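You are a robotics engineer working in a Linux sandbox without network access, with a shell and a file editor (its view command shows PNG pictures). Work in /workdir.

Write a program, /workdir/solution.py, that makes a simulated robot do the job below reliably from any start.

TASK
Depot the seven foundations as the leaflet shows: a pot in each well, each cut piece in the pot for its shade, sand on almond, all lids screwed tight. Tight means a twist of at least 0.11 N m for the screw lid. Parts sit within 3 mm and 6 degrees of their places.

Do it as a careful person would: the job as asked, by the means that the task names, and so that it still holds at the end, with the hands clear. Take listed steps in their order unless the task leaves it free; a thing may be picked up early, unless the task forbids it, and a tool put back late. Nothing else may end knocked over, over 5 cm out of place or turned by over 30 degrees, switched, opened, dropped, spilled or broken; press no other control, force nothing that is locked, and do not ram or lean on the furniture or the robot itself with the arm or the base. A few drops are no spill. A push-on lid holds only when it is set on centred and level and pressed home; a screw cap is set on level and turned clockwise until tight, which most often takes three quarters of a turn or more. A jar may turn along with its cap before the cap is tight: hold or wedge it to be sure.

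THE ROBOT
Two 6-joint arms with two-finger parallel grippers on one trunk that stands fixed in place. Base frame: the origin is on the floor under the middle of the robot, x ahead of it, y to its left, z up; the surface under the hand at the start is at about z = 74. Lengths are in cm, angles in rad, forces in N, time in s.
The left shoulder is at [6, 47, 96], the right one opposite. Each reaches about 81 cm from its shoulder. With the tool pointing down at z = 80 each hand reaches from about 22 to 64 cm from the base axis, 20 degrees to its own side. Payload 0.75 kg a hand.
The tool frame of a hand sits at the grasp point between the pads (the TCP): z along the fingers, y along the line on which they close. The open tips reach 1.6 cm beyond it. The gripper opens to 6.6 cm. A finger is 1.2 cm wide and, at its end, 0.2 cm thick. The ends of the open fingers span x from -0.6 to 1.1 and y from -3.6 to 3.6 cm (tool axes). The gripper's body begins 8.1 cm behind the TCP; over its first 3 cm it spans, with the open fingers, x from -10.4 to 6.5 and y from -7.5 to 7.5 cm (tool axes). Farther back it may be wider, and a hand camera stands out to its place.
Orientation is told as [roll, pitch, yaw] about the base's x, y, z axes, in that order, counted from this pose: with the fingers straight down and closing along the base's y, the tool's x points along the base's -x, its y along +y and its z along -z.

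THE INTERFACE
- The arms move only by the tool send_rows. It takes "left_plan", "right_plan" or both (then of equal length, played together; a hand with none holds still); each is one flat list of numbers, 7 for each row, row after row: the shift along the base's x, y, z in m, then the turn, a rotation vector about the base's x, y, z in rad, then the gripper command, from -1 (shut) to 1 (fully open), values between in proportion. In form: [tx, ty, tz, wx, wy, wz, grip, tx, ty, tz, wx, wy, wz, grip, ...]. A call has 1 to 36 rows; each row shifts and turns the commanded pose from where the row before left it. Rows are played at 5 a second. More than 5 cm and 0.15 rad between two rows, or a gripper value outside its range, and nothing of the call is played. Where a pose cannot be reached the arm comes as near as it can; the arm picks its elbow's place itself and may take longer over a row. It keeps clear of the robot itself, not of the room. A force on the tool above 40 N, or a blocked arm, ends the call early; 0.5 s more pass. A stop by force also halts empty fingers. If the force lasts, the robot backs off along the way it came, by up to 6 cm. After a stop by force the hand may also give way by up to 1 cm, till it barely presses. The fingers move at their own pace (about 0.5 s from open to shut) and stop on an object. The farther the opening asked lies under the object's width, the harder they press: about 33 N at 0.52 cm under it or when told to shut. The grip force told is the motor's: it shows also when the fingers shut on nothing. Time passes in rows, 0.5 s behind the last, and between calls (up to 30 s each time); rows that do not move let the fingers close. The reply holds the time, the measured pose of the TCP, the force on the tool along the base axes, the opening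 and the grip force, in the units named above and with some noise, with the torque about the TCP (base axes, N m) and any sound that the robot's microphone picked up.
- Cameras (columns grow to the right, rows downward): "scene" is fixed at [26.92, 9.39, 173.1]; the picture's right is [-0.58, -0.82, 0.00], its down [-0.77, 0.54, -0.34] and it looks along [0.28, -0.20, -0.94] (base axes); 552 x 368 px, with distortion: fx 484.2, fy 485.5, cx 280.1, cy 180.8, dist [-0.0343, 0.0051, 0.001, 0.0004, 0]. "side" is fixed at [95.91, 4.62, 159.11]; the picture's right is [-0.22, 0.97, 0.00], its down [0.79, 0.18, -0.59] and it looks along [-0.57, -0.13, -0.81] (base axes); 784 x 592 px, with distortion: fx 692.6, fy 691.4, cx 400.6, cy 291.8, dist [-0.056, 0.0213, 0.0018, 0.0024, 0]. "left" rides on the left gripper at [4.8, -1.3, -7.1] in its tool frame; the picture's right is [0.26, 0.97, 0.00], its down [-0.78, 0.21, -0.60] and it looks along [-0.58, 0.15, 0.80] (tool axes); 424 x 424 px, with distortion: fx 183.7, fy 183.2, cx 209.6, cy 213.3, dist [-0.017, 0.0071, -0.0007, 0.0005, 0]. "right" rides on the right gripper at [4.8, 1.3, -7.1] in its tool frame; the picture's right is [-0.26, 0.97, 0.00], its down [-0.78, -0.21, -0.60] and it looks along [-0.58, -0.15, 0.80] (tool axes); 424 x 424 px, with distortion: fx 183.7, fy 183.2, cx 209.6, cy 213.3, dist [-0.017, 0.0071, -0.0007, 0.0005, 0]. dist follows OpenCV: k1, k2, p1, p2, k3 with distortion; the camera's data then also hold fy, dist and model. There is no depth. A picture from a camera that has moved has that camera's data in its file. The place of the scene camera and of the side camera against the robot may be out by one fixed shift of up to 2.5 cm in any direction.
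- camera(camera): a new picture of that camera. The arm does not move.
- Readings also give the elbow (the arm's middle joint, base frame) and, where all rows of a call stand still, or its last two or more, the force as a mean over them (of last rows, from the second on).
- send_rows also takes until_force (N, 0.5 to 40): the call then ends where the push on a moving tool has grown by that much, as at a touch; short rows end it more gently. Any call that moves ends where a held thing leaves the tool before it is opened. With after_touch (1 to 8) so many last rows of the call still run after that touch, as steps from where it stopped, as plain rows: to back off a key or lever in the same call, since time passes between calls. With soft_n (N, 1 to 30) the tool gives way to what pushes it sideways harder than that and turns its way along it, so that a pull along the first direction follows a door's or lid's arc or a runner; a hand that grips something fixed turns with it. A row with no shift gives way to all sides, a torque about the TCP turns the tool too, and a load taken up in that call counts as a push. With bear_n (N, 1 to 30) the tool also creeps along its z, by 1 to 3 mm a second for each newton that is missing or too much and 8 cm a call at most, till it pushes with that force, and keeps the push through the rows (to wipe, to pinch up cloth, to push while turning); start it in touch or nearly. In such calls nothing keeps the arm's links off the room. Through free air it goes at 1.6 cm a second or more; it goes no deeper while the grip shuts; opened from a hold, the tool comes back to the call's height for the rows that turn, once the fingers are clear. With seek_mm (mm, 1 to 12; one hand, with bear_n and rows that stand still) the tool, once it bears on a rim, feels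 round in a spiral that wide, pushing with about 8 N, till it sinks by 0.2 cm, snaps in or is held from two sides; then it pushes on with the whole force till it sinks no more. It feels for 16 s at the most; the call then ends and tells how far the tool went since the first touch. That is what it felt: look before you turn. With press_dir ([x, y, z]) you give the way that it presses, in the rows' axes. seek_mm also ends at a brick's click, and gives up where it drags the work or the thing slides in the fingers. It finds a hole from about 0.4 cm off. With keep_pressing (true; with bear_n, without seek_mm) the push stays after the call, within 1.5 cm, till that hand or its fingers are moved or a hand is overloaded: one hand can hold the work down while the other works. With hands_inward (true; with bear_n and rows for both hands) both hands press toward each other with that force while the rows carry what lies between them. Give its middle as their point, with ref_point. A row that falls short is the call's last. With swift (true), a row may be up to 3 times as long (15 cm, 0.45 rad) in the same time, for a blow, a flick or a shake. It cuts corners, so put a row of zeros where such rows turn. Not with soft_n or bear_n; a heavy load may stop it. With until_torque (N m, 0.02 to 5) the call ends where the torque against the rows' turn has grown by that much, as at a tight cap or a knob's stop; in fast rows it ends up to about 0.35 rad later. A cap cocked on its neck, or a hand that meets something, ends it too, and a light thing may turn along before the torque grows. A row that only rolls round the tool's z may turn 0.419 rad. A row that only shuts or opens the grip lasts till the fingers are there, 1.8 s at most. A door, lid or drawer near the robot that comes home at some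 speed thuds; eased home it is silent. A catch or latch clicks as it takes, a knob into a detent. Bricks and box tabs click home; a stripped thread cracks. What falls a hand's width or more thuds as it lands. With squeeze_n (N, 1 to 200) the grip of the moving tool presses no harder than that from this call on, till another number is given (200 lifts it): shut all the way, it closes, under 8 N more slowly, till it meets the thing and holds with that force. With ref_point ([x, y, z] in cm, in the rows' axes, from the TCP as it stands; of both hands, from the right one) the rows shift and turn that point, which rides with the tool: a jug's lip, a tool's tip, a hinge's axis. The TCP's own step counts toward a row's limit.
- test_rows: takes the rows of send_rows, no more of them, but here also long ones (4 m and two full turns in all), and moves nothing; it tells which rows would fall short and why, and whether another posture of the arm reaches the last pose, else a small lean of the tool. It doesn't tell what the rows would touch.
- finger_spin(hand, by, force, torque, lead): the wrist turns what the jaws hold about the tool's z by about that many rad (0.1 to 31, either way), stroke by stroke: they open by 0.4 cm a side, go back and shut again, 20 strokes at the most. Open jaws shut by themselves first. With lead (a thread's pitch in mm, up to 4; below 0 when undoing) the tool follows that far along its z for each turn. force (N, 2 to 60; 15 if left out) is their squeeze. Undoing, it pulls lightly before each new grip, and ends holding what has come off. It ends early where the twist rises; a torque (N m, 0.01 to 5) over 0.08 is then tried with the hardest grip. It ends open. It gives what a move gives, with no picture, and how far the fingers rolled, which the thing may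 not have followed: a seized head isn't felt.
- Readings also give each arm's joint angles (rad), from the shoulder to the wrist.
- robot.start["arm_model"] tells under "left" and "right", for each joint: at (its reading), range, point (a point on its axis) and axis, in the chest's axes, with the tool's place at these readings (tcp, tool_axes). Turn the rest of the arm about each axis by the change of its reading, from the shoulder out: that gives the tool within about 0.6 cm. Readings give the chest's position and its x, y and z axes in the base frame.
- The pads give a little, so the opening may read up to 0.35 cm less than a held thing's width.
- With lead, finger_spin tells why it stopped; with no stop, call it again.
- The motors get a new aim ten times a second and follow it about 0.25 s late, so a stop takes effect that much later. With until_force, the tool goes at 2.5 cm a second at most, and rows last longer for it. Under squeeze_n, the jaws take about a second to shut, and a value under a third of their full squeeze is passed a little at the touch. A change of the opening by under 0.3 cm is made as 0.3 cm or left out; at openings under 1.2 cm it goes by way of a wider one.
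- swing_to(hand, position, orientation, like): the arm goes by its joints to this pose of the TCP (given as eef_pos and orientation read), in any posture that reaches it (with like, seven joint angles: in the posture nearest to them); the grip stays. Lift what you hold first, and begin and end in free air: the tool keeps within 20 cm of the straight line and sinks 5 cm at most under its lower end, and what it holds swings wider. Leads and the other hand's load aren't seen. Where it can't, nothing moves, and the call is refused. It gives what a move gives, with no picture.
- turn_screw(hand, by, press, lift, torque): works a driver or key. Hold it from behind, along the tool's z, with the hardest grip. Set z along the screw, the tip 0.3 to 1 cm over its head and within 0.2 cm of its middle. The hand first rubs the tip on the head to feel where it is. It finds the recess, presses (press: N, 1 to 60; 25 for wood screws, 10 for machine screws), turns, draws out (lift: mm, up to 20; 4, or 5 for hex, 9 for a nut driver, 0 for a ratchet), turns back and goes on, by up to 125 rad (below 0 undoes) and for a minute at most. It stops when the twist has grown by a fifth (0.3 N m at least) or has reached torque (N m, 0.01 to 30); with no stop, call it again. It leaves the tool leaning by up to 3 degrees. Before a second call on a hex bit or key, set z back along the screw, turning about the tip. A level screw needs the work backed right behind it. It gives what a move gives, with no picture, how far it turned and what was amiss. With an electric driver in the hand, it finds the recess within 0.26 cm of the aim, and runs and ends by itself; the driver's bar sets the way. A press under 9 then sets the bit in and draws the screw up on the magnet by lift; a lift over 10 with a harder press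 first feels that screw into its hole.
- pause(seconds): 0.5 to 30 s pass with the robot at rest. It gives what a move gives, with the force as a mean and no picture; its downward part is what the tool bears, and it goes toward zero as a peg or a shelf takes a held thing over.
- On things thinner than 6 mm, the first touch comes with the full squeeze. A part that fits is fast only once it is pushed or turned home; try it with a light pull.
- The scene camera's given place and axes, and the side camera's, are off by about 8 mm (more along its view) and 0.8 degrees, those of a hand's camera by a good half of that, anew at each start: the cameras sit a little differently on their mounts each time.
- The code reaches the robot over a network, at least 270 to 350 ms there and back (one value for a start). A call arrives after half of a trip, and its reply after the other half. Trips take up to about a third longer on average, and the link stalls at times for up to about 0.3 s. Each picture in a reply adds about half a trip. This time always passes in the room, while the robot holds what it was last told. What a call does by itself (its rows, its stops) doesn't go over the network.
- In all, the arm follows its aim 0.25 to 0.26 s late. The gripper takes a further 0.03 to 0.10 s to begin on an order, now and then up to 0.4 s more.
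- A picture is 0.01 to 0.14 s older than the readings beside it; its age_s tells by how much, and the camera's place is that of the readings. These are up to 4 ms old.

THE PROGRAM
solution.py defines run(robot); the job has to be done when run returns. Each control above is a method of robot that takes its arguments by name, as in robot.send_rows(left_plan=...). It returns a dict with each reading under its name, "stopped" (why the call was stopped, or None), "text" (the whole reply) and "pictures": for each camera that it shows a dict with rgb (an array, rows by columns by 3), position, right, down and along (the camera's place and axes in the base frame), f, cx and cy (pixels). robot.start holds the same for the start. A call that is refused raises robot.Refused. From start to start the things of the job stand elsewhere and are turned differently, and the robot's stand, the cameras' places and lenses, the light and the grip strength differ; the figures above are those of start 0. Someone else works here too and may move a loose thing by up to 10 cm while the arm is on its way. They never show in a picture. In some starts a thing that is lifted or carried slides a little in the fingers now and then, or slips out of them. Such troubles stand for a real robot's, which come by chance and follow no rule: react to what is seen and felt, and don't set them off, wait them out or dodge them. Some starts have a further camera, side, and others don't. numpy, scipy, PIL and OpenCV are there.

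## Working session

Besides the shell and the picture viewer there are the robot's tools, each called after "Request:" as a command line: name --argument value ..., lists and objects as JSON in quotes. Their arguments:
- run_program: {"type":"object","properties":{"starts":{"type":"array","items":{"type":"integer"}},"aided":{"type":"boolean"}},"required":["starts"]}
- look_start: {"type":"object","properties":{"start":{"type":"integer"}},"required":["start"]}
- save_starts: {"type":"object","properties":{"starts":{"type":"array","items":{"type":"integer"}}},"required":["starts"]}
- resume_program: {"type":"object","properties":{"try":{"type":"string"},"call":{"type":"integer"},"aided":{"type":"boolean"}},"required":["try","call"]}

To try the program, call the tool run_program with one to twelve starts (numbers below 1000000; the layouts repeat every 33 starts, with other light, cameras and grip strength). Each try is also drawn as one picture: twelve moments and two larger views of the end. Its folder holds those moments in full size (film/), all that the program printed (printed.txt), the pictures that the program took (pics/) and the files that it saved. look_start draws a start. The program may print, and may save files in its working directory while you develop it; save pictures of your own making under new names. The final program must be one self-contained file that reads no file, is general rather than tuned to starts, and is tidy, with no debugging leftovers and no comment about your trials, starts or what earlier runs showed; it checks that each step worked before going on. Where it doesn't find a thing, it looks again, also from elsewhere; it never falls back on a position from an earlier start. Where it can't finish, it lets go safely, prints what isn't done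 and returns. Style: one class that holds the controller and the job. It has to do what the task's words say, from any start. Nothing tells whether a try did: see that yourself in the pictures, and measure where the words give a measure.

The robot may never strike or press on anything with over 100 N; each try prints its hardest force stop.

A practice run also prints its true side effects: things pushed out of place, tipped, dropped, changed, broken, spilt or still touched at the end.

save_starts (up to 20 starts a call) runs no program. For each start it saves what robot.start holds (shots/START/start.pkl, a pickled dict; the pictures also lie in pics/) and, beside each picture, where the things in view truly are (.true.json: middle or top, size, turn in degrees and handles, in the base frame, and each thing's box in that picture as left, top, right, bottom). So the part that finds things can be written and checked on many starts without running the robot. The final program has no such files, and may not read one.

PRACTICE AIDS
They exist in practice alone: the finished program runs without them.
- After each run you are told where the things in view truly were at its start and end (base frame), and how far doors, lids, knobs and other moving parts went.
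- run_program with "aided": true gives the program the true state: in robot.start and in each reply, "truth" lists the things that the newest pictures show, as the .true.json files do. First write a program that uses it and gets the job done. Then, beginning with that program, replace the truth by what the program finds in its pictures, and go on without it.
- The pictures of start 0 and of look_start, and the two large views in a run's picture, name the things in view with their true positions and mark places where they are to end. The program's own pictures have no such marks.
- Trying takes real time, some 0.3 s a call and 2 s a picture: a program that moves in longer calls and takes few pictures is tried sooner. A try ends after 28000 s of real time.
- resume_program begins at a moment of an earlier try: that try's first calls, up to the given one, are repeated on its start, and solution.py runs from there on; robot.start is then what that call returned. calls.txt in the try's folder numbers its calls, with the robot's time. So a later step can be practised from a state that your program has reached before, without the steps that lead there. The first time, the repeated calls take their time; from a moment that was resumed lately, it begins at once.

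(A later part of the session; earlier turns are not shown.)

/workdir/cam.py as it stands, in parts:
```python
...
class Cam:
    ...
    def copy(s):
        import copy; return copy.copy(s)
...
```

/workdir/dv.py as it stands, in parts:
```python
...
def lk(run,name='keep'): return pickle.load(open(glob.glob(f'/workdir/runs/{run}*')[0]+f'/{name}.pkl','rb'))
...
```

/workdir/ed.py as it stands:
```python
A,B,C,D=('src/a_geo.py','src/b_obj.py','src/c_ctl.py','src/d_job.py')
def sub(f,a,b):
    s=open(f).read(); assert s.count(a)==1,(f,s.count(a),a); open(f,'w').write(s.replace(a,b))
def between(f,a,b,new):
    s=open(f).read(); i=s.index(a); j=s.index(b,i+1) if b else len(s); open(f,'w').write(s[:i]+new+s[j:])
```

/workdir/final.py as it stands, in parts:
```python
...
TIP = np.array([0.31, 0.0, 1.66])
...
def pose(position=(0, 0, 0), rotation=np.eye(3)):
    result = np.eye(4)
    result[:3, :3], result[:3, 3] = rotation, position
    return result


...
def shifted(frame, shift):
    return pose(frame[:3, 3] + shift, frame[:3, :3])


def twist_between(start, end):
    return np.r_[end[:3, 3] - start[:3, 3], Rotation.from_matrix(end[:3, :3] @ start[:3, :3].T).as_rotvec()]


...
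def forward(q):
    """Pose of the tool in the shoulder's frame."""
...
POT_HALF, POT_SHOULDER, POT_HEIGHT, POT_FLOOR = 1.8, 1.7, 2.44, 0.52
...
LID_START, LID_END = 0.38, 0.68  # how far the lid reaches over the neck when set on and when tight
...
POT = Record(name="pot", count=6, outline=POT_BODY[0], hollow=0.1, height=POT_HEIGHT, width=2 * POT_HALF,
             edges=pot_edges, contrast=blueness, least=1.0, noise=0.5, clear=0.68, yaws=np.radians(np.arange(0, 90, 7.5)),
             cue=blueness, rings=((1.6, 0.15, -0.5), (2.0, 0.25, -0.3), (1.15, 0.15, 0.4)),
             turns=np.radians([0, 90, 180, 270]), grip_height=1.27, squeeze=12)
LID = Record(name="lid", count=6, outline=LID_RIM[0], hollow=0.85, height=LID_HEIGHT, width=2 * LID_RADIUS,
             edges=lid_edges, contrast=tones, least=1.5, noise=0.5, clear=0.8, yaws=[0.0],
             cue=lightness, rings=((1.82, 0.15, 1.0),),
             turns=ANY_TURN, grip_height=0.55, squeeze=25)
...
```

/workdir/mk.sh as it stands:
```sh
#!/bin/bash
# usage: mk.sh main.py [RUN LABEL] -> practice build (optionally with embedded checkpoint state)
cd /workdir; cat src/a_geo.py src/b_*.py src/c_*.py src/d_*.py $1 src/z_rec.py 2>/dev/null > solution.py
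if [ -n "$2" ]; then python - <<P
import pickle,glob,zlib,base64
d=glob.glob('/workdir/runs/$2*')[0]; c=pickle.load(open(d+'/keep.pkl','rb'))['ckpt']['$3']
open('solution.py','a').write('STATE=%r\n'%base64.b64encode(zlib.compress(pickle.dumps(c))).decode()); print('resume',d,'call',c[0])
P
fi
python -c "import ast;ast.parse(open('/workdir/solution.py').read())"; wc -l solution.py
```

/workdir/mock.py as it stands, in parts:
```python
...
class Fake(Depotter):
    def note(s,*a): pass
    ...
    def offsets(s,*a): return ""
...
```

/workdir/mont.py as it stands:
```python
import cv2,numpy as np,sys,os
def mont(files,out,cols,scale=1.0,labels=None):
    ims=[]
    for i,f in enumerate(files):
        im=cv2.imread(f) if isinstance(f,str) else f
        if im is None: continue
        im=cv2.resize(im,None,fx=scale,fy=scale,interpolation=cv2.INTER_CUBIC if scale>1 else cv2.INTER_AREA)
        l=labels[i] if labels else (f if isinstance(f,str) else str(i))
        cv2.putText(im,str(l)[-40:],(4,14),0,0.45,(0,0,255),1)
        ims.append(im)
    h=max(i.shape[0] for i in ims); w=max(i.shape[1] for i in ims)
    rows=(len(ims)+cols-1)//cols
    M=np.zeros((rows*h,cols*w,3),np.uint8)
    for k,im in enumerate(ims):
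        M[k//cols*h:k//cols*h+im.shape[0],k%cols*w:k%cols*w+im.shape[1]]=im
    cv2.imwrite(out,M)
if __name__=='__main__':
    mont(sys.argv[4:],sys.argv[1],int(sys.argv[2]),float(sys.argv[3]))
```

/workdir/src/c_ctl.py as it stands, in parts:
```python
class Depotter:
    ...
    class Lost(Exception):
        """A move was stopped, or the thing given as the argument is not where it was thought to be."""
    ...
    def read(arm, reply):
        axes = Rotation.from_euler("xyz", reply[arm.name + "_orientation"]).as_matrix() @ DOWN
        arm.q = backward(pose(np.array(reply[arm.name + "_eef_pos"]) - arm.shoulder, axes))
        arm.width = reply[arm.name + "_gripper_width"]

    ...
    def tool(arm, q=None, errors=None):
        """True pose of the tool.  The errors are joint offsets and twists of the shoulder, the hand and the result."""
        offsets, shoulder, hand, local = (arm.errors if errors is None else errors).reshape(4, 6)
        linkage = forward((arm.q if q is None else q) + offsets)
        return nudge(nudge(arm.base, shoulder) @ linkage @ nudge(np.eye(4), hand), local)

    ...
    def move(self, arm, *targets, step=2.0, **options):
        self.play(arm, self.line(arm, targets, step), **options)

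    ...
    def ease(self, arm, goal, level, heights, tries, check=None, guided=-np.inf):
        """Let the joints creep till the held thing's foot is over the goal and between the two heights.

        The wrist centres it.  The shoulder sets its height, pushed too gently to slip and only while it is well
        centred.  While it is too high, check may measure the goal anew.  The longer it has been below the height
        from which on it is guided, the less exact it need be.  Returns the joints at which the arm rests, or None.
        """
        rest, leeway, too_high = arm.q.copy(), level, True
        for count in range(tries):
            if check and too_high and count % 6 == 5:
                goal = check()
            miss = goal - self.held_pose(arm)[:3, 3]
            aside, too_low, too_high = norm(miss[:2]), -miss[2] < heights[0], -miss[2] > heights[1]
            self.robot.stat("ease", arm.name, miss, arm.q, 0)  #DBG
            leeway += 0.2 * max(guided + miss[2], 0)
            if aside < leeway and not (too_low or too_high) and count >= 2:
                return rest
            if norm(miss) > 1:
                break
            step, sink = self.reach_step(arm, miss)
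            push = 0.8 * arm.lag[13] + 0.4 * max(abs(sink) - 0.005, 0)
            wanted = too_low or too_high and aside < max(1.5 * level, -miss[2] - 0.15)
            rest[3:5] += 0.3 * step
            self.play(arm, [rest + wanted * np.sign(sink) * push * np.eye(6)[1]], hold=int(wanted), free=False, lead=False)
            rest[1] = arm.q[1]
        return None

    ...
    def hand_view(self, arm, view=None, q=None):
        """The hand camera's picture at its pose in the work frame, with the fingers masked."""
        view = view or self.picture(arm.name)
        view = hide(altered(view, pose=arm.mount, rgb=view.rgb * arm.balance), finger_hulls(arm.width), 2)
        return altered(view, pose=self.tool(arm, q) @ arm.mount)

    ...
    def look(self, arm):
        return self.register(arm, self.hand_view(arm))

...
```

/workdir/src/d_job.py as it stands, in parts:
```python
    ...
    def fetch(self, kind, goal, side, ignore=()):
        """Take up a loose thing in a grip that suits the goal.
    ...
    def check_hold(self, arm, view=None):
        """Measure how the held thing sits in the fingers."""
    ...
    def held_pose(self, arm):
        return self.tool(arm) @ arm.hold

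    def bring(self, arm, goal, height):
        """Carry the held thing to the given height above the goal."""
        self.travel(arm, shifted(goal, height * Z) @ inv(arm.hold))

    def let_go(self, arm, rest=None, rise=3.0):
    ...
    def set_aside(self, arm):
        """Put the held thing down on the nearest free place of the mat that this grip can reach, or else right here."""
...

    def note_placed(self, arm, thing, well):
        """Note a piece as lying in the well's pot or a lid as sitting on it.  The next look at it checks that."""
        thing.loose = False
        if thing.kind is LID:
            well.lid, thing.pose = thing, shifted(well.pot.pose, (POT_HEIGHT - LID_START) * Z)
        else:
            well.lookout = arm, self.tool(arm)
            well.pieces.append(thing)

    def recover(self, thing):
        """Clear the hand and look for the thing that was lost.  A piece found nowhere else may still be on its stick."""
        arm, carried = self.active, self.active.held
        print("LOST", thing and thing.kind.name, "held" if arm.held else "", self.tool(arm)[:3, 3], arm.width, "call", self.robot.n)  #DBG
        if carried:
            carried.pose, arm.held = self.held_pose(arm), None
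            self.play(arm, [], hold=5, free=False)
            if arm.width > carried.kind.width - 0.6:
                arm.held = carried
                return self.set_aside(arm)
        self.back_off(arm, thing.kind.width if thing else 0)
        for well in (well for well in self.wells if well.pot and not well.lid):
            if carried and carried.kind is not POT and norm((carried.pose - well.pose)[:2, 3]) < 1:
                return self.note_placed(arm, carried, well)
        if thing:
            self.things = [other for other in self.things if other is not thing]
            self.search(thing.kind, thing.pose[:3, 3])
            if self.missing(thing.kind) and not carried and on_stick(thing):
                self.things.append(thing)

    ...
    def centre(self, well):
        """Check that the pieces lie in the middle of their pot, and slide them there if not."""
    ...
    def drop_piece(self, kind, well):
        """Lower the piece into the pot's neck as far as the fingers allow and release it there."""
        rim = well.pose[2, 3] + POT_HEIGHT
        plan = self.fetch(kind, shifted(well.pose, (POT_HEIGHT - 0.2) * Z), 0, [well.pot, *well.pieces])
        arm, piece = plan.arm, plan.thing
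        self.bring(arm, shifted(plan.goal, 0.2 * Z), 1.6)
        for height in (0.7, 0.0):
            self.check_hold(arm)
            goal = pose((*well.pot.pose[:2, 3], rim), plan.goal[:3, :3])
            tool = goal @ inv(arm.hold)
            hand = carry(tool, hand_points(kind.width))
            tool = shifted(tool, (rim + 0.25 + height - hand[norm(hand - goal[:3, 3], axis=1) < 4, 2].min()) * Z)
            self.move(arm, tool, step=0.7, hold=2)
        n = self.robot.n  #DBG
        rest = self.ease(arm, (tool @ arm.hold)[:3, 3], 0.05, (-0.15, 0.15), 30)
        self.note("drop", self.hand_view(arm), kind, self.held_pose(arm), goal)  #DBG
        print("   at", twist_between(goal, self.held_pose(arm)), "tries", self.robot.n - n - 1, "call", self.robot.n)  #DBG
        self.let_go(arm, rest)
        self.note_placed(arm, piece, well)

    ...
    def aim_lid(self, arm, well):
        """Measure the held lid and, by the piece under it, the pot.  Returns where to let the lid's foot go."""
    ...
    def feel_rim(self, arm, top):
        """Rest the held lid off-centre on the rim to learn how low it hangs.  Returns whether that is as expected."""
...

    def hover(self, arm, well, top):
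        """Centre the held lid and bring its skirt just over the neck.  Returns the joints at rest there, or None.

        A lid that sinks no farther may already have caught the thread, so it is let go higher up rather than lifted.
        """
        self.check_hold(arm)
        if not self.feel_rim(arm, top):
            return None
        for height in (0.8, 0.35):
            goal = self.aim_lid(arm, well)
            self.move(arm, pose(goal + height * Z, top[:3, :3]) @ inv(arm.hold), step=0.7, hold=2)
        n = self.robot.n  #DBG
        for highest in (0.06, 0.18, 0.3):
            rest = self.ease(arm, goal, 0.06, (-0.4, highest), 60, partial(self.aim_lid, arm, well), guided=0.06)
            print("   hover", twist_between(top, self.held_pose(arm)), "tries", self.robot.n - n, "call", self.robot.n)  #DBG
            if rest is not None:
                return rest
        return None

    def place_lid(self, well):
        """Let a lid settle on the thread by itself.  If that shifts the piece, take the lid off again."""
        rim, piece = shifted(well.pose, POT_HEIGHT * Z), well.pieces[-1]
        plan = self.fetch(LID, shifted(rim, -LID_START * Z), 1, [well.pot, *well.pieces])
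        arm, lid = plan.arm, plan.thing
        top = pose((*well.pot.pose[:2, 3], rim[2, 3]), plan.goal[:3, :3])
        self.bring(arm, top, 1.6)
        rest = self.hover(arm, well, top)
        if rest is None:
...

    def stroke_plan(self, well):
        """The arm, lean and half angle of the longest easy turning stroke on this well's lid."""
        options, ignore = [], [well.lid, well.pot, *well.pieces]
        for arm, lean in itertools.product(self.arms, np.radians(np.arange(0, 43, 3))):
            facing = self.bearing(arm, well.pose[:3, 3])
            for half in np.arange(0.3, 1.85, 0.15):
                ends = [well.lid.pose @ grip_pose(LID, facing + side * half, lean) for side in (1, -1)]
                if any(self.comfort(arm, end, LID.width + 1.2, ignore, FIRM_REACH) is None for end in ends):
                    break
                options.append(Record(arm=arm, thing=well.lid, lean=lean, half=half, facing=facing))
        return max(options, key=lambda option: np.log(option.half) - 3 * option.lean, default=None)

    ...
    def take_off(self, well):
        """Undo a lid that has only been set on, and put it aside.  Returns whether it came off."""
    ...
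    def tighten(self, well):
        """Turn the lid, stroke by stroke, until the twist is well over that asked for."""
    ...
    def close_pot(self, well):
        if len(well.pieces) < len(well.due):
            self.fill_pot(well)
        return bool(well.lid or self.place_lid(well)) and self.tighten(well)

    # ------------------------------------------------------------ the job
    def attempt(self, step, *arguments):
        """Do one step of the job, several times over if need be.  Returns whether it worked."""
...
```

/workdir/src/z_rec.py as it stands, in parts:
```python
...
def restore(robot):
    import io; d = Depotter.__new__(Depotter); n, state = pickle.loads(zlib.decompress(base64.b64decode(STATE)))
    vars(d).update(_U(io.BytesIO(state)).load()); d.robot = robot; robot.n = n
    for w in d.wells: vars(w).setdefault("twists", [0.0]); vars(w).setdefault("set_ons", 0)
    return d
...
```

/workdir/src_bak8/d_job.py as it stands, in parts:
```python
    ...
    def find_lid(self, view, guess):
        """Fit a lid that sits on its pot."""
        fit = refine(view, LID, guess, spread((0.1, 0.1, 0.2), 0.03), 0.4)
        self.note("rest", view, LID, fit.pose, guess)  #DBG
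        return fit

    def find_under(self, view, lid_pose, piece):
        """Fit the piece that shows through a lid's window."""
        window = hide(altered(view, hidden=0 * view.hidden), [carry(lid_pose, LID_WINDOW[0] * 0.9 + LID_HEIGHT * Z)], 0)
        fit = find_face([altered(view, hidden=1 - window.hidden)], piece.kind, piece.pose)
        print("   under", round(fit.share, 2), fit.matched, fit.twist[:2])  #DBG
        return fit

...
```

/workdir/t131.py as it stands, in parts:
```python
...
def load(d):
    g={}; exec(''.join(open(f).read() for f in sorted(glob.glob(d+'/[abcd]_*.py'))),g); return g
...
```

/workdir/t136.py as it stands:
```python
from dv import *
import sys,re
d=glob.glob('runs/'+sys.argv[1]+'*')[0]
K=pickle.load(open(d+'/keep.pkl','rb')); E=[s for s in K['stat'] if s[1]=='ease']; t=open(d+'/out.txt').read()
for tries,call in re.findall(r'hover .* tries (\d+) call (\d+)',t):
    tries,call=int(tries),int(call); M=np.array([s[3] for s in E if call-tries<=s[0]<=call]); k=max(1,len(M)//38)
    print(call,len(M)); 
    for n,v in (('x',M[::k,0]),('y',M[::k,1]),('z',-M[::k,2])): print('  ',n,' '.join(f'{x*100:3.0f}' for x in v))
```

```bash
cd /workdir && cat > t141.py <<'P'
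from dv import *
import re
def hov(d):
    K=pickle.load(open(d+'/keep.pkl','rb')); E=[s for s in K['stat'] if s[1]=='ease']; t=open(d+'/out.txt').read(); seen=set()
    for tries,call in re.findall(r'hover .* tries (\d+) call (\d+)',t):
        tries,call=int(tries),int(call)
        if call-tries in seen: continue
        seen.add(call-tries); S=[s for s in E if call-tries<=s[0]<=call]
        M=np.array([s[3] for s in S]); Q=np.array([s[4] for s in S])
        F=np.array([(forward(q)@pose(TIP))[:3,3] for q in Q]); G=(M+F); yield d[5:],call,M,Q,G
nat=[h for d in sorted(glob.glob('runs/04[123]*')+glob.glob('runs/035*')) for h in hov(d)]
w=np.array([np.abs(h[3][:,3:5]-h[3][0,3:5]).max() for h in nat]); print('wrist',np.percentile(w,[50,90,97,100]).round(3)*100)
g=np.array([norm((h[4]-h[4][0])[:,:2],axis=1).max() for h in nat]); print('goal from first',np.percentile(g,[50,90,97,99,100]))
j=np.concatenate([norm(np.diff(h[4][:,:2],axis=0),axis=1) for h in nat]); j=j[j>0.012]; print('jumps',len(j),np.percentile(j,[50,90,97,99,100]))
a=np.array([norm(h[2][:,:2],axis=1)[(-h[2][:,2]<0.3)].max(initial=0) for h in nat]); print('aside when low',np.percentile(a,[50,90,97,99,100]))
for h in [h for d in ('runs/045_start216','runs/046_start216') for h in hov(d)]:
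    M,Q,G=h[2:]; k=max(1,len(M)//30); print(h[:2]); 
    print('  z',' '.join(f'{-x*100:3.0f}' for x in M[::k,2])); print('  w',' '.join(f'{x*1000:3.0f}' for x in np.abs(Q[::k,3:5]-Q[0,3:5]).max(1))); print('  g',' '.join(f'{x*100:3.0f}' for x in norm((G-G[0])[::k,:2],axis=1)))
P
python t141.py
```

```text
wrist [1.4 2.4 2.7 3.6]
goal from first [0.05 0.1  0.13 0.14 0.26]
jumps 543 [0.03 0.06 0.1  0.13 0.3 ]
aside when low [0.13 0.19 0.25 0.3  0.32]
('045_start216', 631)
  z  25  22  13  15  15  15  19  11  12   9   9  10  10  10  10  12  15  18  20  23  27  41  54  62  66  58  59  58  58  57
  w   0   9   7  10  11  43  50  43  62  67  69  89  76  93  94 119 130 167 186 213 238 280 175 107  40  26  25  56  78  92
  g   0   3   2  16  16  11  20  15  14  17  19  18  21  23  23  28  17  31  18  18  19  21  18  21  25  12   8  30  30  20
('045_start216', 779)
  z  27  20  20  20  26  31  26  26  20  19  18  17  16  15  13  11   5
  w   0   3   3   6  11   9   6   6   6  11  11   5   4   4   4   5   9
  g   0   1   1   0   1  10  10  10   9   9   9  14  14  14  14  14  14
('045_start216', 961)
  z  38  38  37  35  33  25  18  23  22  23  22  20  17  16  14  13  13  12  12  12  11  10  10  10  10  10  10   9  10   9   9   6   4   5   5   2
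  w   0   2   2   3   3   5  13   9  11   5   4   8   7   7   6   5   5   9   9   8   8   8   9   9   7   6   6   9   9   9   3   3   2   2   2   6
  g   0   0   0   0   0   8   8   8   8   8   8   9   9   9   9   9   9   7   7   7   7   7   7   9   9   9   9   9   9   7   7   7   7   7   7   7
('045_start216', 1064)
  z  26  24  25  25  26  26  24  23  15  16  26  20  19  17  12   8   2   2
  w   0   1   0   0   1   1   1   4   8   8   3   3   3   2   5   1   1   7
  g   0   0   0   0   0   3   3   3   3   4   3   4   4   4   4   4   4   4
('045_start216', 1224)
  z  41  39  37  33  32  32  30  29  25  24  24  23  22  21  20  20  19  18  17  16  13  13  13  12  12  11  11  11  10  10  10   8   8   8   8   6   7   7   7   7   7   6
  w   0   0   1   3   3   3   3   3   4   4   4   4   4   4   4   4   4   4   4   5   4   5   6   6   6   2   6   6   6   4   4  15  19  19  19  18   6   3   3   3   6   6
  g   0   0   0   0   0   2   2   2   2   2   2   0   0   0   0   0   0   1   1   1   1   1   1   2   2   1   1   1   1   1   1   2   2   2   2   6   6   6   6   6   6   9
('046_start216', 525)
  z  43  40  36  34  34  30  32  22  20  26  24  20  11   7  15  20  27  30  37  37  39  45  49  51  49  55  55  55  55  56  57
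  w   0   3   7   5   5   6  14   8   6  17  20  24  22  15  29  30  53  86 115 130 158 182 205 234 240 259 255 248 253 238 234
  g   0   0   1  18  18  18   8   7   7  11  11  11  11  11  12  13  12  10  12  11   9   5   7   9  13  14  14  15  15  15  39
('046_start216', 866)
  z  43  39  35  26  33  39  37  37  28  27  30  28  25  30  28  34  32  32  32  30  31  29  28  29  28  27  27  27  28  30  32
  w   0   1   2   8   8  16  16  24  30  31  50  49  44  61  67  75  77  80  96 101 120 127 120 128 141 148 157 148 149 165 172
  g   0   0   0  16  16  16   5   5   5   6   6   6   6   7   7   7   7   8   7   7   8  13  13  13  12  12  12  14  14  14  10
('046_start216', 1063)
  z  36  33  33  32  36  34  33  32  32  31  31  29  23  23  21  18   7  10  20  10  11   9   9   7   2   2   2  -1  -1  -2  -3  -2  -2   1   0
  w   0   1   1   3   8   7   7   7   9   9  10  11   6   6   6   4   6   5   4   3   3   4   5   4  11  10   9  20  18  26  31  32  39  42  55
  g   0   0   0   0   0   2   2   2   2   2   2   8   8   8   8   8   7  14  14  14  14  14  14  24  24  24  24  24  24  24  24  24  24  24  25
('046_start216', 1182)
  z  55  50  48  45  44  40  37  36  35  33  32  31  30  30  29  29  31  30  29  29  33  31  18  16  14  13  13  13  12  12  12  11  13  12  11  12  10   6  -2  -0   2
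  w   0   5   6   6   6   5   5  11  11  12  12  12  12  11   8   8   9   7   8   8  11  11   4   6   6   6   6   6   6   6   5   6   4   4   5   8   8   8   4   6   6
  g   0   0   0   0   0   1   1   1   1   1   1   3   3   3   3   3   3   2   2   2   2   2   1   1   1   1   1   1   1   1   1   1   1   1   1   2   2   2   2   2   2
('046_start216', 1357)
  z  39  41  37  28  25  20  18  20  19  20  20  20  21  22  21  24  26  26  29  36  43  43  45  49  50  52  55  58  63  67  70
  w   0  12  13   8   7   7   8  13  40  59  77 101 121 140 162 182 202 227 245 268 267 262 259 241 234 214 190 185 153 119  95
  g   0   0   0  13  13  13  35  35  36  39  39  40  41  42  42  45  45  46  47  48  48  48  48  47  25  25  24  24  23  22   3
```

```bash
cd /workdir && python - <<'P'
from ed import *
sub(C,'''        from which on it is guided, the less exact it need be.  Returns the joints at which the arm rests, or None.
        """
        rest, leeway, too_high = arm.q.copy(), level, True
''','''        from which on it is guided, the less exact it need be.  Returns the joints at which the arm rests, or None
        if the tries run out or the thing does not follow the wrist.
        """
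        start, rest, leeway, too_high = arm.q, arm.q.copy(), level, True
''')
sub(C,'''            if norm(miss) > 1:
''','''            if norm(miss) > 1 or np.abs(arm.q - start)[3:5].max() > 0.045:
''')
between(D,'    def hover(self','    def place_lid(self','''    def hover(self, arm, well, top):
        """Centre the held lid and bring its skirt just over the neck.  Returns the joints at rest there, or None.

        A lid that gets stuck there may have caught the thread, so it is only eased back and not lifted again.
        """
        self.check_hold(arm)
        if not self.feel_rim(arm, top):
            return None
        for height in (0.8, 0.35):
            goal = self.aim_lid(arm, well)
            self.move(arm, pose(goal + height * Z, top[:3, :3]) @ inv(arm.hold), step=0.7, hold=2)
        n = self.robot.n  #DBG
        rest = self.ease(arm, goal, 0.06, (-0.4, 0.06), 150, partial(self.aim_lid, arm, well), guided=0.06)
        print("   hover", twist_between(top, self.held_pose(arm)), "tries", self.robot.n - n, "call", self.robot.n)  #DBG
        if rest is None and norm(self.held_pose(arm)[:3, 3] - goal) < 0.8:
            rest = self.ease(arm, goal, 0.06, (-0.4, 0.5), 30)
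            print("   STUCK", rest is None, twist_between(top, self.held_pose(arm)), "call", self.robot.n)  #DBG
            return arm.q if rest is None else rest
        return rest

''')
P
sed -n '/def ease/,/return None/p' src/c_ctl.py
cat > e29.py <<'P'


TAIL = 1
def main(robot, keep):
    d = restore(robot); feel, aim, hover = d.feel_rim, d.aim_lid, d.hover
    BIAS = {0: (0.24, 0.0), 1: (0.33, 0.0), 2: (0.28, 0.0), 3: (0.22, 0.08)}; now = [0, 0]
    def feel2(arm, top):
        ok = feel(arm, top)
        arm.grasp = arm.hold = inv(d.tool(arm)) @ shifted(d.held_pose(arm), now[0] * Z)
        return ok
    def aim2(arm, well): return aim(arm, well) + now[1] * X
    d.feel_rim, d.aim_lid = feel2, aim2
    d.take_off = lambda well: False
    d.centre = lambda well: None
    for k in range(4):
        now[:] = BIAS[k]; print('BIAS', k, now)
        d.place_lid(d.wells[k])
    print('end')
P
./mk.sh e29.py 042_start216 pieces
```

```text
    def ease(self, arm, goal, level, heights, tries, check=None, guided=-np.inf):
        """Let the joints creep till the held thing's foot is over the goal and between the two heights.

        The wrist centres it.  The shoulder sets its height, pushed too gently to slip and only while it is well
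        centred.  While it is too high, check may measure the goal anew.  The longer it has been below the height
        from which on it is guided, the less exact it need be.  Returns the joints at which the arm rests, or None
        if the tries run out or the thing does not follow the wrist.
        """
        start, rest, leeway, too_high = arm.q, arm.q.copy(), level, True
        for count in range(tries):
            if check and too_high and count % 6 == 5:
                goal = check()
            miss = goal - self.held_pose(arm)[:3, 3]
            aside, too_low, too_high = norm(miss[:2]), -miss[2] < heights[0], -miss[2] > heights[1]
            self.robot.stat("ease", arm.name, miss, arm.q, 0)  #DBG
            leeway += 0.2 * max(guided + miss[2], 0)
            if aside < leeway and not (too_low or too_high) and count >= 2:
                return rest
            if norm(miss) > 1 or np.abs(arm.q - start)[3:5].max() > 0.045:
                break
            step, sink = self.reach_step(arm, miss)
            push = 0.8 * arm.lag[13] + 0.4 * max(abs(sink) - 0.005, 0)
            wanted = too_low or too_high and aside < max(1.5 * level, -miss[2] - 0.15)
            rest[3:5] += 0.3 * step
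            self.play(arm, [rest + wanted * np.sign(sink) * push * np.eye(6)[1]], hold=int(wanted), free=False, lead=False)
            rest[1] = arm.q[1]
        return None
resume /workdir/runs/042_start216 call 438
1963 solution.py
```

Request:
resume_program --try "042_start216" --call 438 --aided true

```text
start 216: the program ran to its end; ended at 1058 s after 91 calls; force stops 0; side effects: none; picture: runs/047_start216/film.png
truly, at the start (base frame, cm): square pot middle [32.1, 22.3, 75.8], turned -13.0 degrees; square pot middle [57.4, 17.7, 76.0], turned -27.0 degrees; square pot middle [64.7, 26.6, 75.2], turned 126.0 degrees; square pot middle [37.9, -9.7, 76.0], turned -157.0 degrees; square pot middle [31.5, 9.5, 75.7], turned -151.0 degrees; square pot middle [47.8, 29.5, 75.2], turned -119.0 degrees; cut cocoa piece middle [57.6, 9.5, 81.6], turned -90.0 degrees; cut chestnut piece middle [57.6, 4.5, 81.5], turned -90.0 degrees; cut amber piece middle [57.6, -0.5, 81.5], turned -90.0 degrees; cut toffee piece middle [57.6, -5.5, 81.5], turned -90.0 degrees; cut honey piece middle [57.6, -10.5, 81.5], turned -90.0 degrees; cut almond piece middle [57.6, -15.5, 81.5], turned -90.0 degrees; cut sand piece middle [57.6, -20.5, 81.5], turned -90.0 degrees; screw lid middle [32.1, -20.6, 75.1], turned -17.0 degrees; screw lid middle [50.0, -29.8, 75.3], turned -90.0 degrees; screw lid middle [43.2, -29.8, 75.3], turned -90.0 degrees
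truly, at the end (base frame, cm): square pot middle [47.9, -2.4, 76.4], turned 91.0 degrees; square pot middle [47.9, -8.7, 76.4], turned 0.0 degrees; square pot middle [47.9, 3.9, 76.4], turned 90.0 degrees; square pot middle [47.9, -21.3, 76.4], turned 180.0 degrees; square pot middle [48.0, -15.0, 76.4], turned -180.0 degrees; square pot middle [47.9, 10.1, 76.4], turned -90.0 degrees; cut amber piece middle [47.9, -2.4, 76.2], turned -96.0 degrees; cut toffee piece middle [47.9, -8.7, 76.2], turned -92.0 degrees; cut honey piece middle [48.0, -14.9, 76.2], turned -117.0 degrees; cut almond piece middle [47.7, -21.3, 76.2], turned 170.0 degrees; cut sand piece middle [47.9, -21.4, 77.1], turned 159.0 degrees; screw lid middle [47.9, 3.9, 77.8], turned -69.0 degrees; screw lid middle [50.0, -29.8, 75.3], turned -90.0 degrees; screw lid middle [43.2, -29.8, 75.3], turned -90.0 degrees; screw lid middle [50.0, -39.0, 74.5], turned -36.0 degrees; screw lid middle [47.9, 10.1, 77.8], turned 24.0 degrees
```

```bash
cd /workdir; cat runs/047_start216/out.txt | cut -c1-150 | grep -E "BIAS|feel|hover|STUCK|let go|rest|REDO|LOST|STOP|screwed|pull|SOUND|Error" | head -70; python t136.py 047
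```

```text
BIAS 0 [0.24, 0.0]
   feel 0.5 -0.132 [-3.2, 2.4, 8.3]
   hover [ 0.02 -0.06 -0.09 -0.01  0.01  0.01] tries 42 call 501
   let go [-0.05  0.11 -0.05  0.01  0.    0.  ] 4.4 0.0
   rest 1.72 [ 0.05 -0.12 -0.55 -0.02 -0.  ] TRUE 0,0
BIAS 1 [0.33, 0.0]
   let go [-0.08  0.02 -0.15 -0.    0.    0.  ] 4.41 0.1
      STOPPED stopped in row 5 (left hand): the held thing left the tool; the commanded pose is now the measured one 0.08 call 529
501 37
   x  -4  -1  -1   3   5   3   3   3  -3  -5  -2  -3  -3  -0  -1  -3  -3  -1   0   1   2   3   3  -0  -0   2   2   2   2  -7 -10  -0  -2  -2  -2  -2  -3
   y   9  -6  -7  13  -0 -10 -11 -11   2   7  -9  -7  -6  -2  -3  -5  -4  -0  -0  -0  -0   1   2  -7  -7   2   1   0   0   3   6  -6   2   2   2  -0  -1
   z  48  41  40  46  37  38  36  35  39  40  34  32  31  32  31  29  28  27  26  24  23  23  22  21  19  21  19  18  16  15  15   8  10   9   7   6   5
```

```bash
cd /workdir && cat runs/047_start216/out.txt | cut -c1-200 | tail -32
```

```text
       [-1.68, -0.79,  0.  ],
       [-1.59, -0.95,  0.  ],
       [-1.49, -1.11,  0.  ],
       [-1.37, -1.25,  0.  ],
       [-1.25, -1.37,  0.  ],
       [-1.11, -1.49,  0.  ],
       [-0.95, -1.59,  0.  ],
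       [-0.79, -1.68,  0.  ],
       [-0.62, -1.75,  0.  ],
       [-0.45, -1.8 ,  0.  ],
       [-0.27, -1.83,  0.  ],
       [-0.09, -1.85,  0.  ],
       [ 0.09, -1.85,  0.  ],
       [ 0.27, -1.83,  0.  ],
       [ 0.45, -1.8 ,  0.  ],
       [ 0.62, -1.75,  0.  ],
       [ 0.79, -1.68,  0.  ],
       [ 0.95, -1.59,  0.  ],
       [ 1.11, -1.49,  0.  ],
       [ 1.25, -1.37,  0.  ],
       [ 1.37, -1.25,  0.  ],
       [ 1.49, -1.11,  0.  ],
       [ 1.59, -0.95,  0.  ],
       [ 1.68, -0.79,  0.  ],
       [ 1.75, -0.62,  0.  ],
       [ 1.8 , -0.45,  0.  ],
       [ 1.83, -0.27,  0.  ],
       [ 1.85, -0.09,  0.  ]]), hollow=0.85, height=1.1, width=3.7, edges=<function lid_edges at 0x7fcf55513a60>, contrast=<function tones at 0x7fcf55513e20>, least=1.5, noise=0.5, clear=0.8, yaws=[0.
        1.57,  1.75,  1.92,  2.09,  2.27,  2.44,  2.62,  2.79,  2.97]), grip_height=0.55, squeeze=25), pose=array([[  0.71,   0.71,  -0.  , -10.52],
       [ -0.71,   0.71,   0.  ,  -0.05],
       [  0.  ,   0.  ,   1.  ,  74.87],
       [  0.  ,   0.  ,   0.  ,   1.  ]]), loose=True, failures=0)
```

View /workdir/runs/047_start216/film.png

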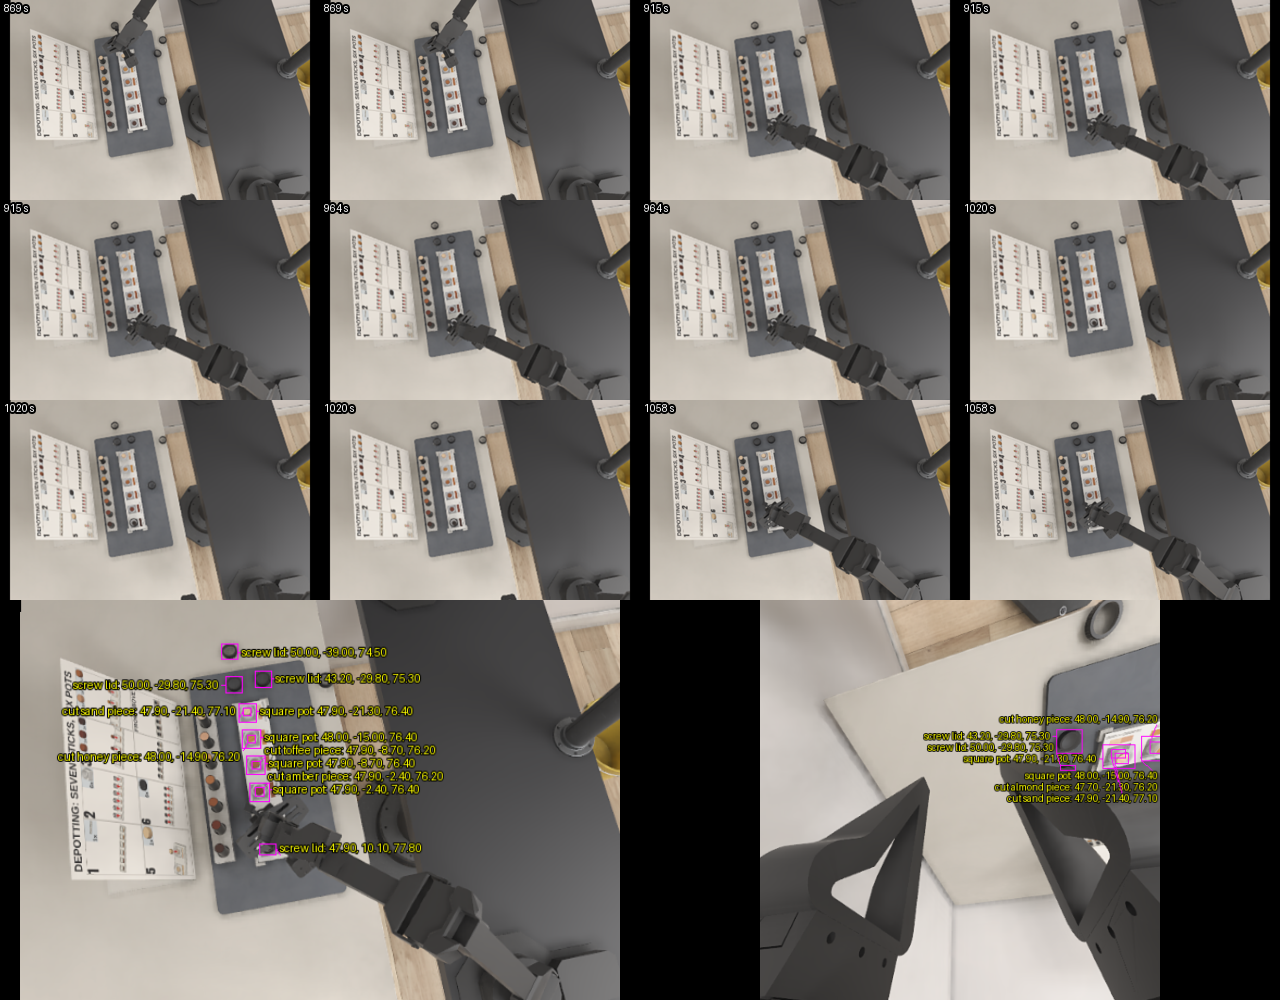

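```bash
cd /workdir && grep -n "" runs/047_start216/out.txt | cut -c1-170 | sed -n 12,48p; python - <<'P'
from dv import *
L=lk('047','log')
for name,kw,r in L[-8:]:
    if name=='send_rows':
        p=np.array(kw['left_plan']).reshape(-1,7); print(len(p),(p[:,:3].sum(0)*100).round(2),r['left_eef_pos'],r['left_ft_force'],r['left_gripper_width'],r['left_grip_force'],r['time_s'],r['stopped'])
    else: print(name)
P
```

```text
12:   hold 1.12 [-0.01  0.11 -0.  ]
13:   hold 1.12 [-0.01 -0.02 -0.  ]
14:   hold 1.07 [-0.04  0.04 -0.  ]
15:   hover [ 0.02 -0.06 -0.09 -0.01  0.01  0.01] tries 42 call 501
16:   let go [-0.05  0.11 -0.05  0.01  0.    0.  ] 4.4 0.0
17:   rest 1.72 [ 0.05 -0.12 -0.55 -0.02 -0.  ] TRUE 0,0
18:BIAS 1 [0.33, 0.0]
19:relay [-10.5   0.   74.8] -37.0 0.0
20:pick lid right 0 [-15.7 -15.2  74.8] call 506
21:   sight 1.28 [ 0.01  0.1  -0.1 ] 114
22:   grip 3.61 22.4 [-0.08 -0.04 -0.02] 33.1
23:   hold 1.64 [0.04 0.03 0.  ]
24:   let go [-0.08  0.02 -0.15 -0.    0.    0.  ] 4.41 0.1
25:pick lid left -28 [-10.5  -0.1  74.8] call 519
26:   sight 1.28 [-0.05  0.03  0.07] 71
27:   grip 3.58 21.5 [ 0.    0.15 -0.04] 51.1
28:      STOPPED stopped in row 5 (left hand): the held thing left the tool; the commanded pose is now the measured one 0.08 call 529
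29:Traceback (most recent call last):
30:  File "solution.py", line 1958, in run
31:    try: main(rec, KEEP)
32:         ~~~~^^^^^^^^^^^
33:  File "solution.py", line 1907, in main
34:    d.place_lid(d.wells[k])
35:    ~~~~~~~~~~~^^^^^^^^^^^^
36:  File "solution.py", line 1674, in place_lid
37:    self.bring(arm, top, 1.6)
38:    ~~~~~~~~~~^^^^^^^^^^^^^^^
39:  File "solution.py", line 1395, in bring
40:    self.travel(arm, shifted(goal, height * Z) @ inv(arm.hold))
41:    ~~~~~~~~~~~^^^^^^^^^^^^^^^^^^^^^^^^^^^^^^^^^^^^^^^^^^^^^^^^
42:  File "solution.py", line 1028, in travel
43:    self.play(arm, path, **{"hold": 2, **options})
44:    ~~~~~~~~~^^^^^^^^^^^^^^^^^^^^^^^^^^^^^^^^^^^^^
45:  File "solution.py", line 902, in play
46:    raise self.Lost(arm.held)
47:<run_path>.Depotter.Lost: namespace(kind=namespace(name='lid', count=6, outline=array([[ 1.85,  0.09,  0.  ],
48:       [ 1.83,  0.27,  0.  ],
15 [ 0.74 -8.3  -3.24] [36.85, -4.79, 79.18] [0.3, -0.2, 2.2] 6.59 0.1 1032.2 None
camera
8 [ 0.34 -0.46 -1.82] [36.84, -5.07, 77.0] [-3.0, 7.0, 3.1] 5.1 0.0 1035.3 None
2 [-0.04 -0.08  0.71] [36.88, -5.13, 77.05] [1.3, -1.1, 0.0] 3.58 21.5 1037.0 None
4 [-0.02 -0.01  2.75] [36.88, -5.1, 78.98] [4.6, -8.4, -3.9] 3.58 22.5 1038.7 None
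36 [6.84 7.19 3.54] [43.48, 1.87, 82.67] [6.9, -8.0, -3.6] 3.58 22.3 1047.3 None
36 [ 4.4   2.92 -0.88] [47.95, 4.68, 83.23] [-6.3, 6.3, 1.4] 3.58 22.5 1055.4 None
5 [-0.22  0.25 -1.98] [47.95, 4.74, 81.57] [0.1, 1.4, 0.6] 0.08 0.0 1057.8 stopped in row 5 (left hand): the held thing left the tool; the commanded pose is now the measured one
```

```bash
cd /workdir && python - <<'P'
from ed import *
between(D,'    def place_lid(self','    def stroke_plan(self','''    def check_lid(self, arm, lid, well):
        """Look at a lid that has come down on a pot.  If it has shifted the piece, take it off again."""
        view, seat = self.look(arm), shifted(well.pose, (POT_HEIGHT - LID_START) * Z)
        fit = find_lid(view, seat)
        print("   rest", round(fit.score, 2), twist_between(seat, fit.pose)[:5], self.offsets(well))  #DBG
        if fit.score < LID.clear:
            raise self.Lost(lid)
        well.lid, lid.loose, lid.pose = lid, False, pose((*fit.pose[:2, 3], seat[2, 3]))
        well.set_ons += 1
        under = find_under(view, lid.pose, well.pieces[-1])
        centred = under.matched > 8 and norm((under.pose - lid.pose)[:2, 3]) < 0.21
        if not centred: print("REDO", (under.pose - lid.pose)[:2, 3], under.matched)  #DBG
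        if not centred and well.set_ons <= 3 and self.take_off(well):
            self.centre(well)

    def place_lid(self, well):
        """Let a lid settle on the thread by itself."""
        rim = shifted(well.pose, POT_HEIGHT * Z)
        plan = self.fetch(LID, shifted(rim, -LID_START * Z), 1, [well.pot, *well.pieces])
        arm, lid = plan.arm, plan.thing
        top = pose((*well.pot.pose[:2, 3], rim[2, 3]), plan.goal[:3, :3])
        self.bring(arm, top, 1.6)
        rest = self.hover(arm, well, top)
        if rest is None:
            lid.failures += 1
            self.set_aside(arm)
            self.centre(well)
        else:
            self.note("hover", self.hand_view(arm), LID, self.held_pose(arm), top)  #DBG
            self.let_go(arm, rest, 2.0)
            self.check_lid(arm, lid, well)

''')
sub(D,'''        return bool(well.lid or self.place_lid(well)) and self.tighten(well)
''','''        if not well.lid:
            self.place_lid(well)
        return bool(well.lid) and self.tighten(well)
''')
between(D,'    def note_placed(self','    def recover(self','''    def note_filled(self, arm, piece, well):
        """Note a piece as lying in the well's pot.  The next look at it checks that."""
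        piece.loose, well.lookout = False, (arm, self.tool(arm))
        well.pieces.append(piece)

''')
sub(D,'''            if carried and carried.kind is not POT and norm((carried.pose - well.pose)[:2, 3]) < 1:
                return self.note_placed(arm, carried, well)
''','''            if carried and carried.kind is not POT and norm((carried.pose - well.pose)[:2, 3]) < 1:
                if carried.kind is not LID:
                    return self.note_filled(arm, carried, well)
                if well.pieces:
                    return self.check_lid(arm, carried, well)
''')
sub(D,'self.note_placed(arm, piece, well)','self.note_filled(arm, piece, well)')
P
grep -n "note_placed" src/*.py; sed -n '/def recover/,/# ---.*pots/p' src/d_job.py
cat > e29.py <<'P'


TAIL = 1
def main(robot, keep):
    d = restore(robot); feel, aim = d.feel_rim, d.aim_lid
    BIAS = {0: (0.3, 0.0), 1: (0.33, 0.0), 2: (0.28, 0.0), 3: (0.24, 0.08)}; now = [0, 0]
    def feel2(arm, top):
        ok = feel(arm, top)
        arm.grasp = arm.hold = inv(d.tool(arm)) @ shifted(d.held_pose(arm), now[0] * Z)
        return ok
    def aim2(arm, well): return aim(arm, well) + now[1] * X
    d.feel_rim, d.aim_lid = feel2, aim2
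    d.take_off = lambda well: False
    d.centre = lambda well: None
    def step(well):
        if not well.lid: d.place_lid(well)
        return True
    for k in range(4):
        now[:] = BIAS[k]; print('BIAS', k, now)
        d.attempt(step, d.wells[k])
    well = d.wells[4]; plan = d.fetch(LID, shifted(well.pose, (POT_HEIGHT - LID_START) * Z), 1, [well.pot, *well.pieces])
    d.bring(plan.arm, pose((*well.pot.pose[:2, 3], 77.64), plan.goal[:3, :3]), 1.6)
    print('FORCED SLIP'); d.play(plan.arm, [], width=5, hold=2); d.play(plan.arm, [], hold=1); plan.arm.width = 0
    play = d.play
    def once(arm, path, *a, **k): d.play = play; play(arm, path, *a, **k); arm.width = 0
    d.play = once; d.recover(plan.thing)
    print('end', bool(well.lid))
P
./mk.sh e29.py 042_start216 pieces
```

```text
    def recover(self, thing):
        """Clear the hand and look for the thing that was lost.  A piece found nowhere else may still be on its stick."""
        arm, carried = self.active, self.active.held
        print("LOST", thing and thing.kind.name, "held" if arm.held else "", self.tool(arm)[:3, 3], arm.width, "call", self.robot.n)  #DBG
        if carried:
            carried.pose, arm.held = self.held_pose(arm), None
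            self.play(arm, [], hold=5, free=False)
            if arm.width > carried.kind.width - 0.6:
                arm.held = carried
                return self.set_aside(arm)
        self.back_off(arm, thing.kind.width if thing else 0)
        for well in (well for well in self.wells if well.pot and not well.lid):
            if carried and carried.kind is not POT and norm((carried.pose - well.pose)[:2, 3]) < 1:
                if carried.kind is not LID:
                    return self.note_filled(arm, carried, well)
                if well.pieces:
                    return self.check_lid(arm, carried, well)
        if thing:
            self.things = [other for other in self.things if other is not thing]
            self.search(thing.kind, thing.pose[:3, 3])
            if self.missing(thing.kind) and not carried and on_stick(thing):
                self.things.append(thing)

    # ------------------------------------------------------------ pots
resume /workdir/runs/042_start216 call 438
1973 solution.py
```

Request:
resume_program --try "042_start216" --call 438 --aided true

```text
start 216: the program ran to its end; ended at 1349 s after 279 calls; force stops 0; side effects: none; picture: runs/048_start216/film.png
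truly, at the start (base frame, cm): square pot middle [32.1, 22.3, 75.8], turned -13.0 degrees; square pot middle [57.4, 17.7, 76.0], turned -27.0 degrees; square pot middle [64.7, 26.6, 75.2], turned 126.0 degrees; square pot middle [37.9, -9.7, 76.0], turned -157.0 degrees; square pot middle [31.5, 9.5, 75.7], turned -151.0 degrees; square pot middle [47.8, 29.5, 75.2], turned -119.0 degrees; cut cocoa piece middle [57.6, 9.5, 81.6], turned -90.0 degrees; cut chestnut piece middle [57.6, 4.5, 81.5], turned -90.0 degrees; cut amber piece middle [57.6, -0.5, 81.5], turned -90.0 degrees; cut toffee piece middle [57.6, -5.5, 81.5], turned -90.0 degrees; cut honey piece middle [57.6, -10.5, 81.5], turned -90.0 degrees; cut almond piece middle [57.6, -15.5, 81.5], turned -90.0 degrees; cut sand piece middle [57.6, -20.5, 81.5], turned -90.0 degrees; screw lid middle [32.1, -20.6, 75.1], turned -17.0 degrees; screw lid middle [50.0, -29.8, 75.3], turned -90.0 degrees; screw lid middle [43.2, -29.8, 75.3], turned -90.0 degrees
truly, at the end (base frame, cm): square pot middle [47.9, -2.4, 76.4], turned 90.0 degrees; square pot middle [48.0, -8.7, 76.4], turned 0.0 degrees; square pot middle [48.0, 4.0, 76.4], turned 90.0 degrees; square pot middle [47.9, -21.3, 76.4], turned 180.0 degrees; square pot middle [48.0, -14.9, 76.4], turned 180.0 degrees; square pot middle [48.1, 10.2, 76.4], turned -90.0 degrees; cut cocoa piece middle [48.0, 10.2, 76.2], turned -90.0 degrees; cut chestnut piece middle [47.9, 4.0, 76.2], turned -135.0 degrees; cut amber piece middle [47.6, -2.6, 76.2], turned -94.0 degrees; cut toffee piece middle [47.9, -8.8, 76.2], turned -92.0 degrees; cut honey piece middle [48.0, -14.9, 76.2], turned -117.0 degrees; cut sand piece middle [48.0, -21.4, 77.1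], turned 159.0 degrees; screw lid middle [48.0, 4.0, 77.8], turned -75.0 degrees; screw lid middle [48.0, -14.9, 77.8], turned 159.0 degrees; screw lid middle [48.0, -8.7, 77.8], turned 90.0 degrees; screw lid middle [50.0, -39.0, 74.5], turned -36.0 degrees
```

```bash
cd /workdir; cat runs/048_start216/out.txt | cut -c1-150 | grep -E "BIAS|feel|hover|STUCK|let go|rest|REDO|LOST|STOP|screwed|pull|SOUND|Error|FORCED|^end" | head -70; python t136.py 048
```

```text
BIAS 0 [0.3, 0.0]
   feel 0.3 -0.042 [-0.4, 0.9, 6.3]
   hover [ 0.07  0.07 -0.09 -0.    0.01  0.01] tries 21 call 480
   let go [-0.01 -0.07  0.02 -0.01  0.   -0.  ] 4.4 0.0
   rest 1.82 [ 0.1  -0.05 -0.15 -0.01 -0.  ] TRUE -1,0
BIAS 1 [0.33, 0.0]
   let go [ 0.15  0.15  0.05  0.01 -0.01  0.  ] 4.4 0.1
   feel 0.5 -0.17 [-4.3, 3.6, 6.2]
   hover [ 0.17 -0.19  0.04  0.01 -0.03 -0.  ] tries 60 call 580
   STUCK False [-0.   -0.01  0.06  0.02 -0.03 -0.01] call 588
   let go [ 0.04  0.12 -0.02  0.01 -0.   -0.  ] 4.4 0.0
   rest 1.83 [-0.01 -0.   -0.12 -0.03 -0.01] TRUE -1,0
BIAS 2 [0.28, 0.0]
   feel 0.5 -0.115 [-3.5, -3.6, 6.9]
   hover [ 0.03 -0.12 -0.09 -0.    0.01 -0.01] tries 34 call 646
   let go [-0.13  0.04 -0.01  0.    0.    0.  ] 4.4 0.1
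   rest 1.84 [-0.04 -0.11 -0.14  0.02 -0.  ] TRUE -3,-1
REDO [-0.32 -0.19] 30
BIAS 3 [0.24, 0.08]
   feel 0.3 0.013 [-4.7, -4.9, 4.7]
   hover [ 0.13 -0.04 -0.08 -0.01  0.01 -0.  ] tries 24 call 697
   let go [ 0.01 -0.02  0.    0.01  0.   -0.01] 4.4 0.1
   rest 1.79 [ 0.   -0.09 -0.12  0.02 -0.  ] TRUE -1,-1
FORCED SLIP
LOST lid held [-0.76 -9.91 81.24] 0 call 713
   rest 1.82 [ 0.09 -0.01 -0.18  0.   -0.  ] TRUE 0,0
end True
480 19
   x -10  -3  -2  -1  -2   1   1  -0  -1  -1  -1  -1  -2  -2  -2  -2  -1   1  -0
   y  -3  -2  -2  -3  -4  -2   1   1   2   2   2   2  -3  -3  -3  -3  -6  -2  -2
   z  37  35  33  32  31  30  27  27  26  25  23  22  19  18  17  15   9   6   5
580 54
   x   1  -1  -2   3   5  22  21   9   9  10   9   7 -18 -13 -10  -7  -5   6  16  15  15   7   8   7   6   6   3   0  -0   8  11   7   7  -1  -1   6   3   4   3   2   1   6   5   4   4   4   1   3   2   3   3   3   3 -20
   y  25  23  24  18  15   7   6  -4  -6  -7  -6  -3   5   7   5   3  -2  -8  -9  -9 -10  -0  -0  -8  -9 -10  -7  -3  -3  -6  -8  -6  -5   0  -1  -6  -5  -1  -1  -1  -1  -5  -6  -5  -5  -5   2   9   8   8   7   8   9  23
   z  45  43  44  42  46  44  44  46  43  41  38  37  44  42  40  35  30  24  21  22  23  29  29  28  26  25  25  25  23  22  20  22  23  28  27  24  25  26  25  25  24  24  22  21  21  20  19  18  19  18  19  19  18  18
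646 30
   x -12 -11 -11 -11   0   1   1   1   1   1   1  -2  -7  -5  -4   1   2   3   2   2   3   0  -0   0   0   0   0   0  -2  -3
   y   8   6   6   6   8   4   3   3   3   3   3   3 -10  -9  -8 -12  -0  -3  -3  -3  -2   3   3   2   2   2   3   3   3   3
   z  31  31  31  30  24  24  24  23  23  22  22  20  26  24  24  22  19  20  18  18  16  11  11  10   9   8   7   6   6   5
697 22
   x   2   5   8  -2  -3  -1  -3  -3  -3  -3  -2   1   1   0  -1   0   2 -10  -3  -4  -4  -3
   y   2   7  10   4   2   3   1  -0  -1  -2  -4  -4  -4  -5  -4  -3  -0  -1   7   6   6   5
   z  39  34  32  40  41  32  32  32  31  30  27  27  24  24  24  21  18  12   5   6   6   6
```

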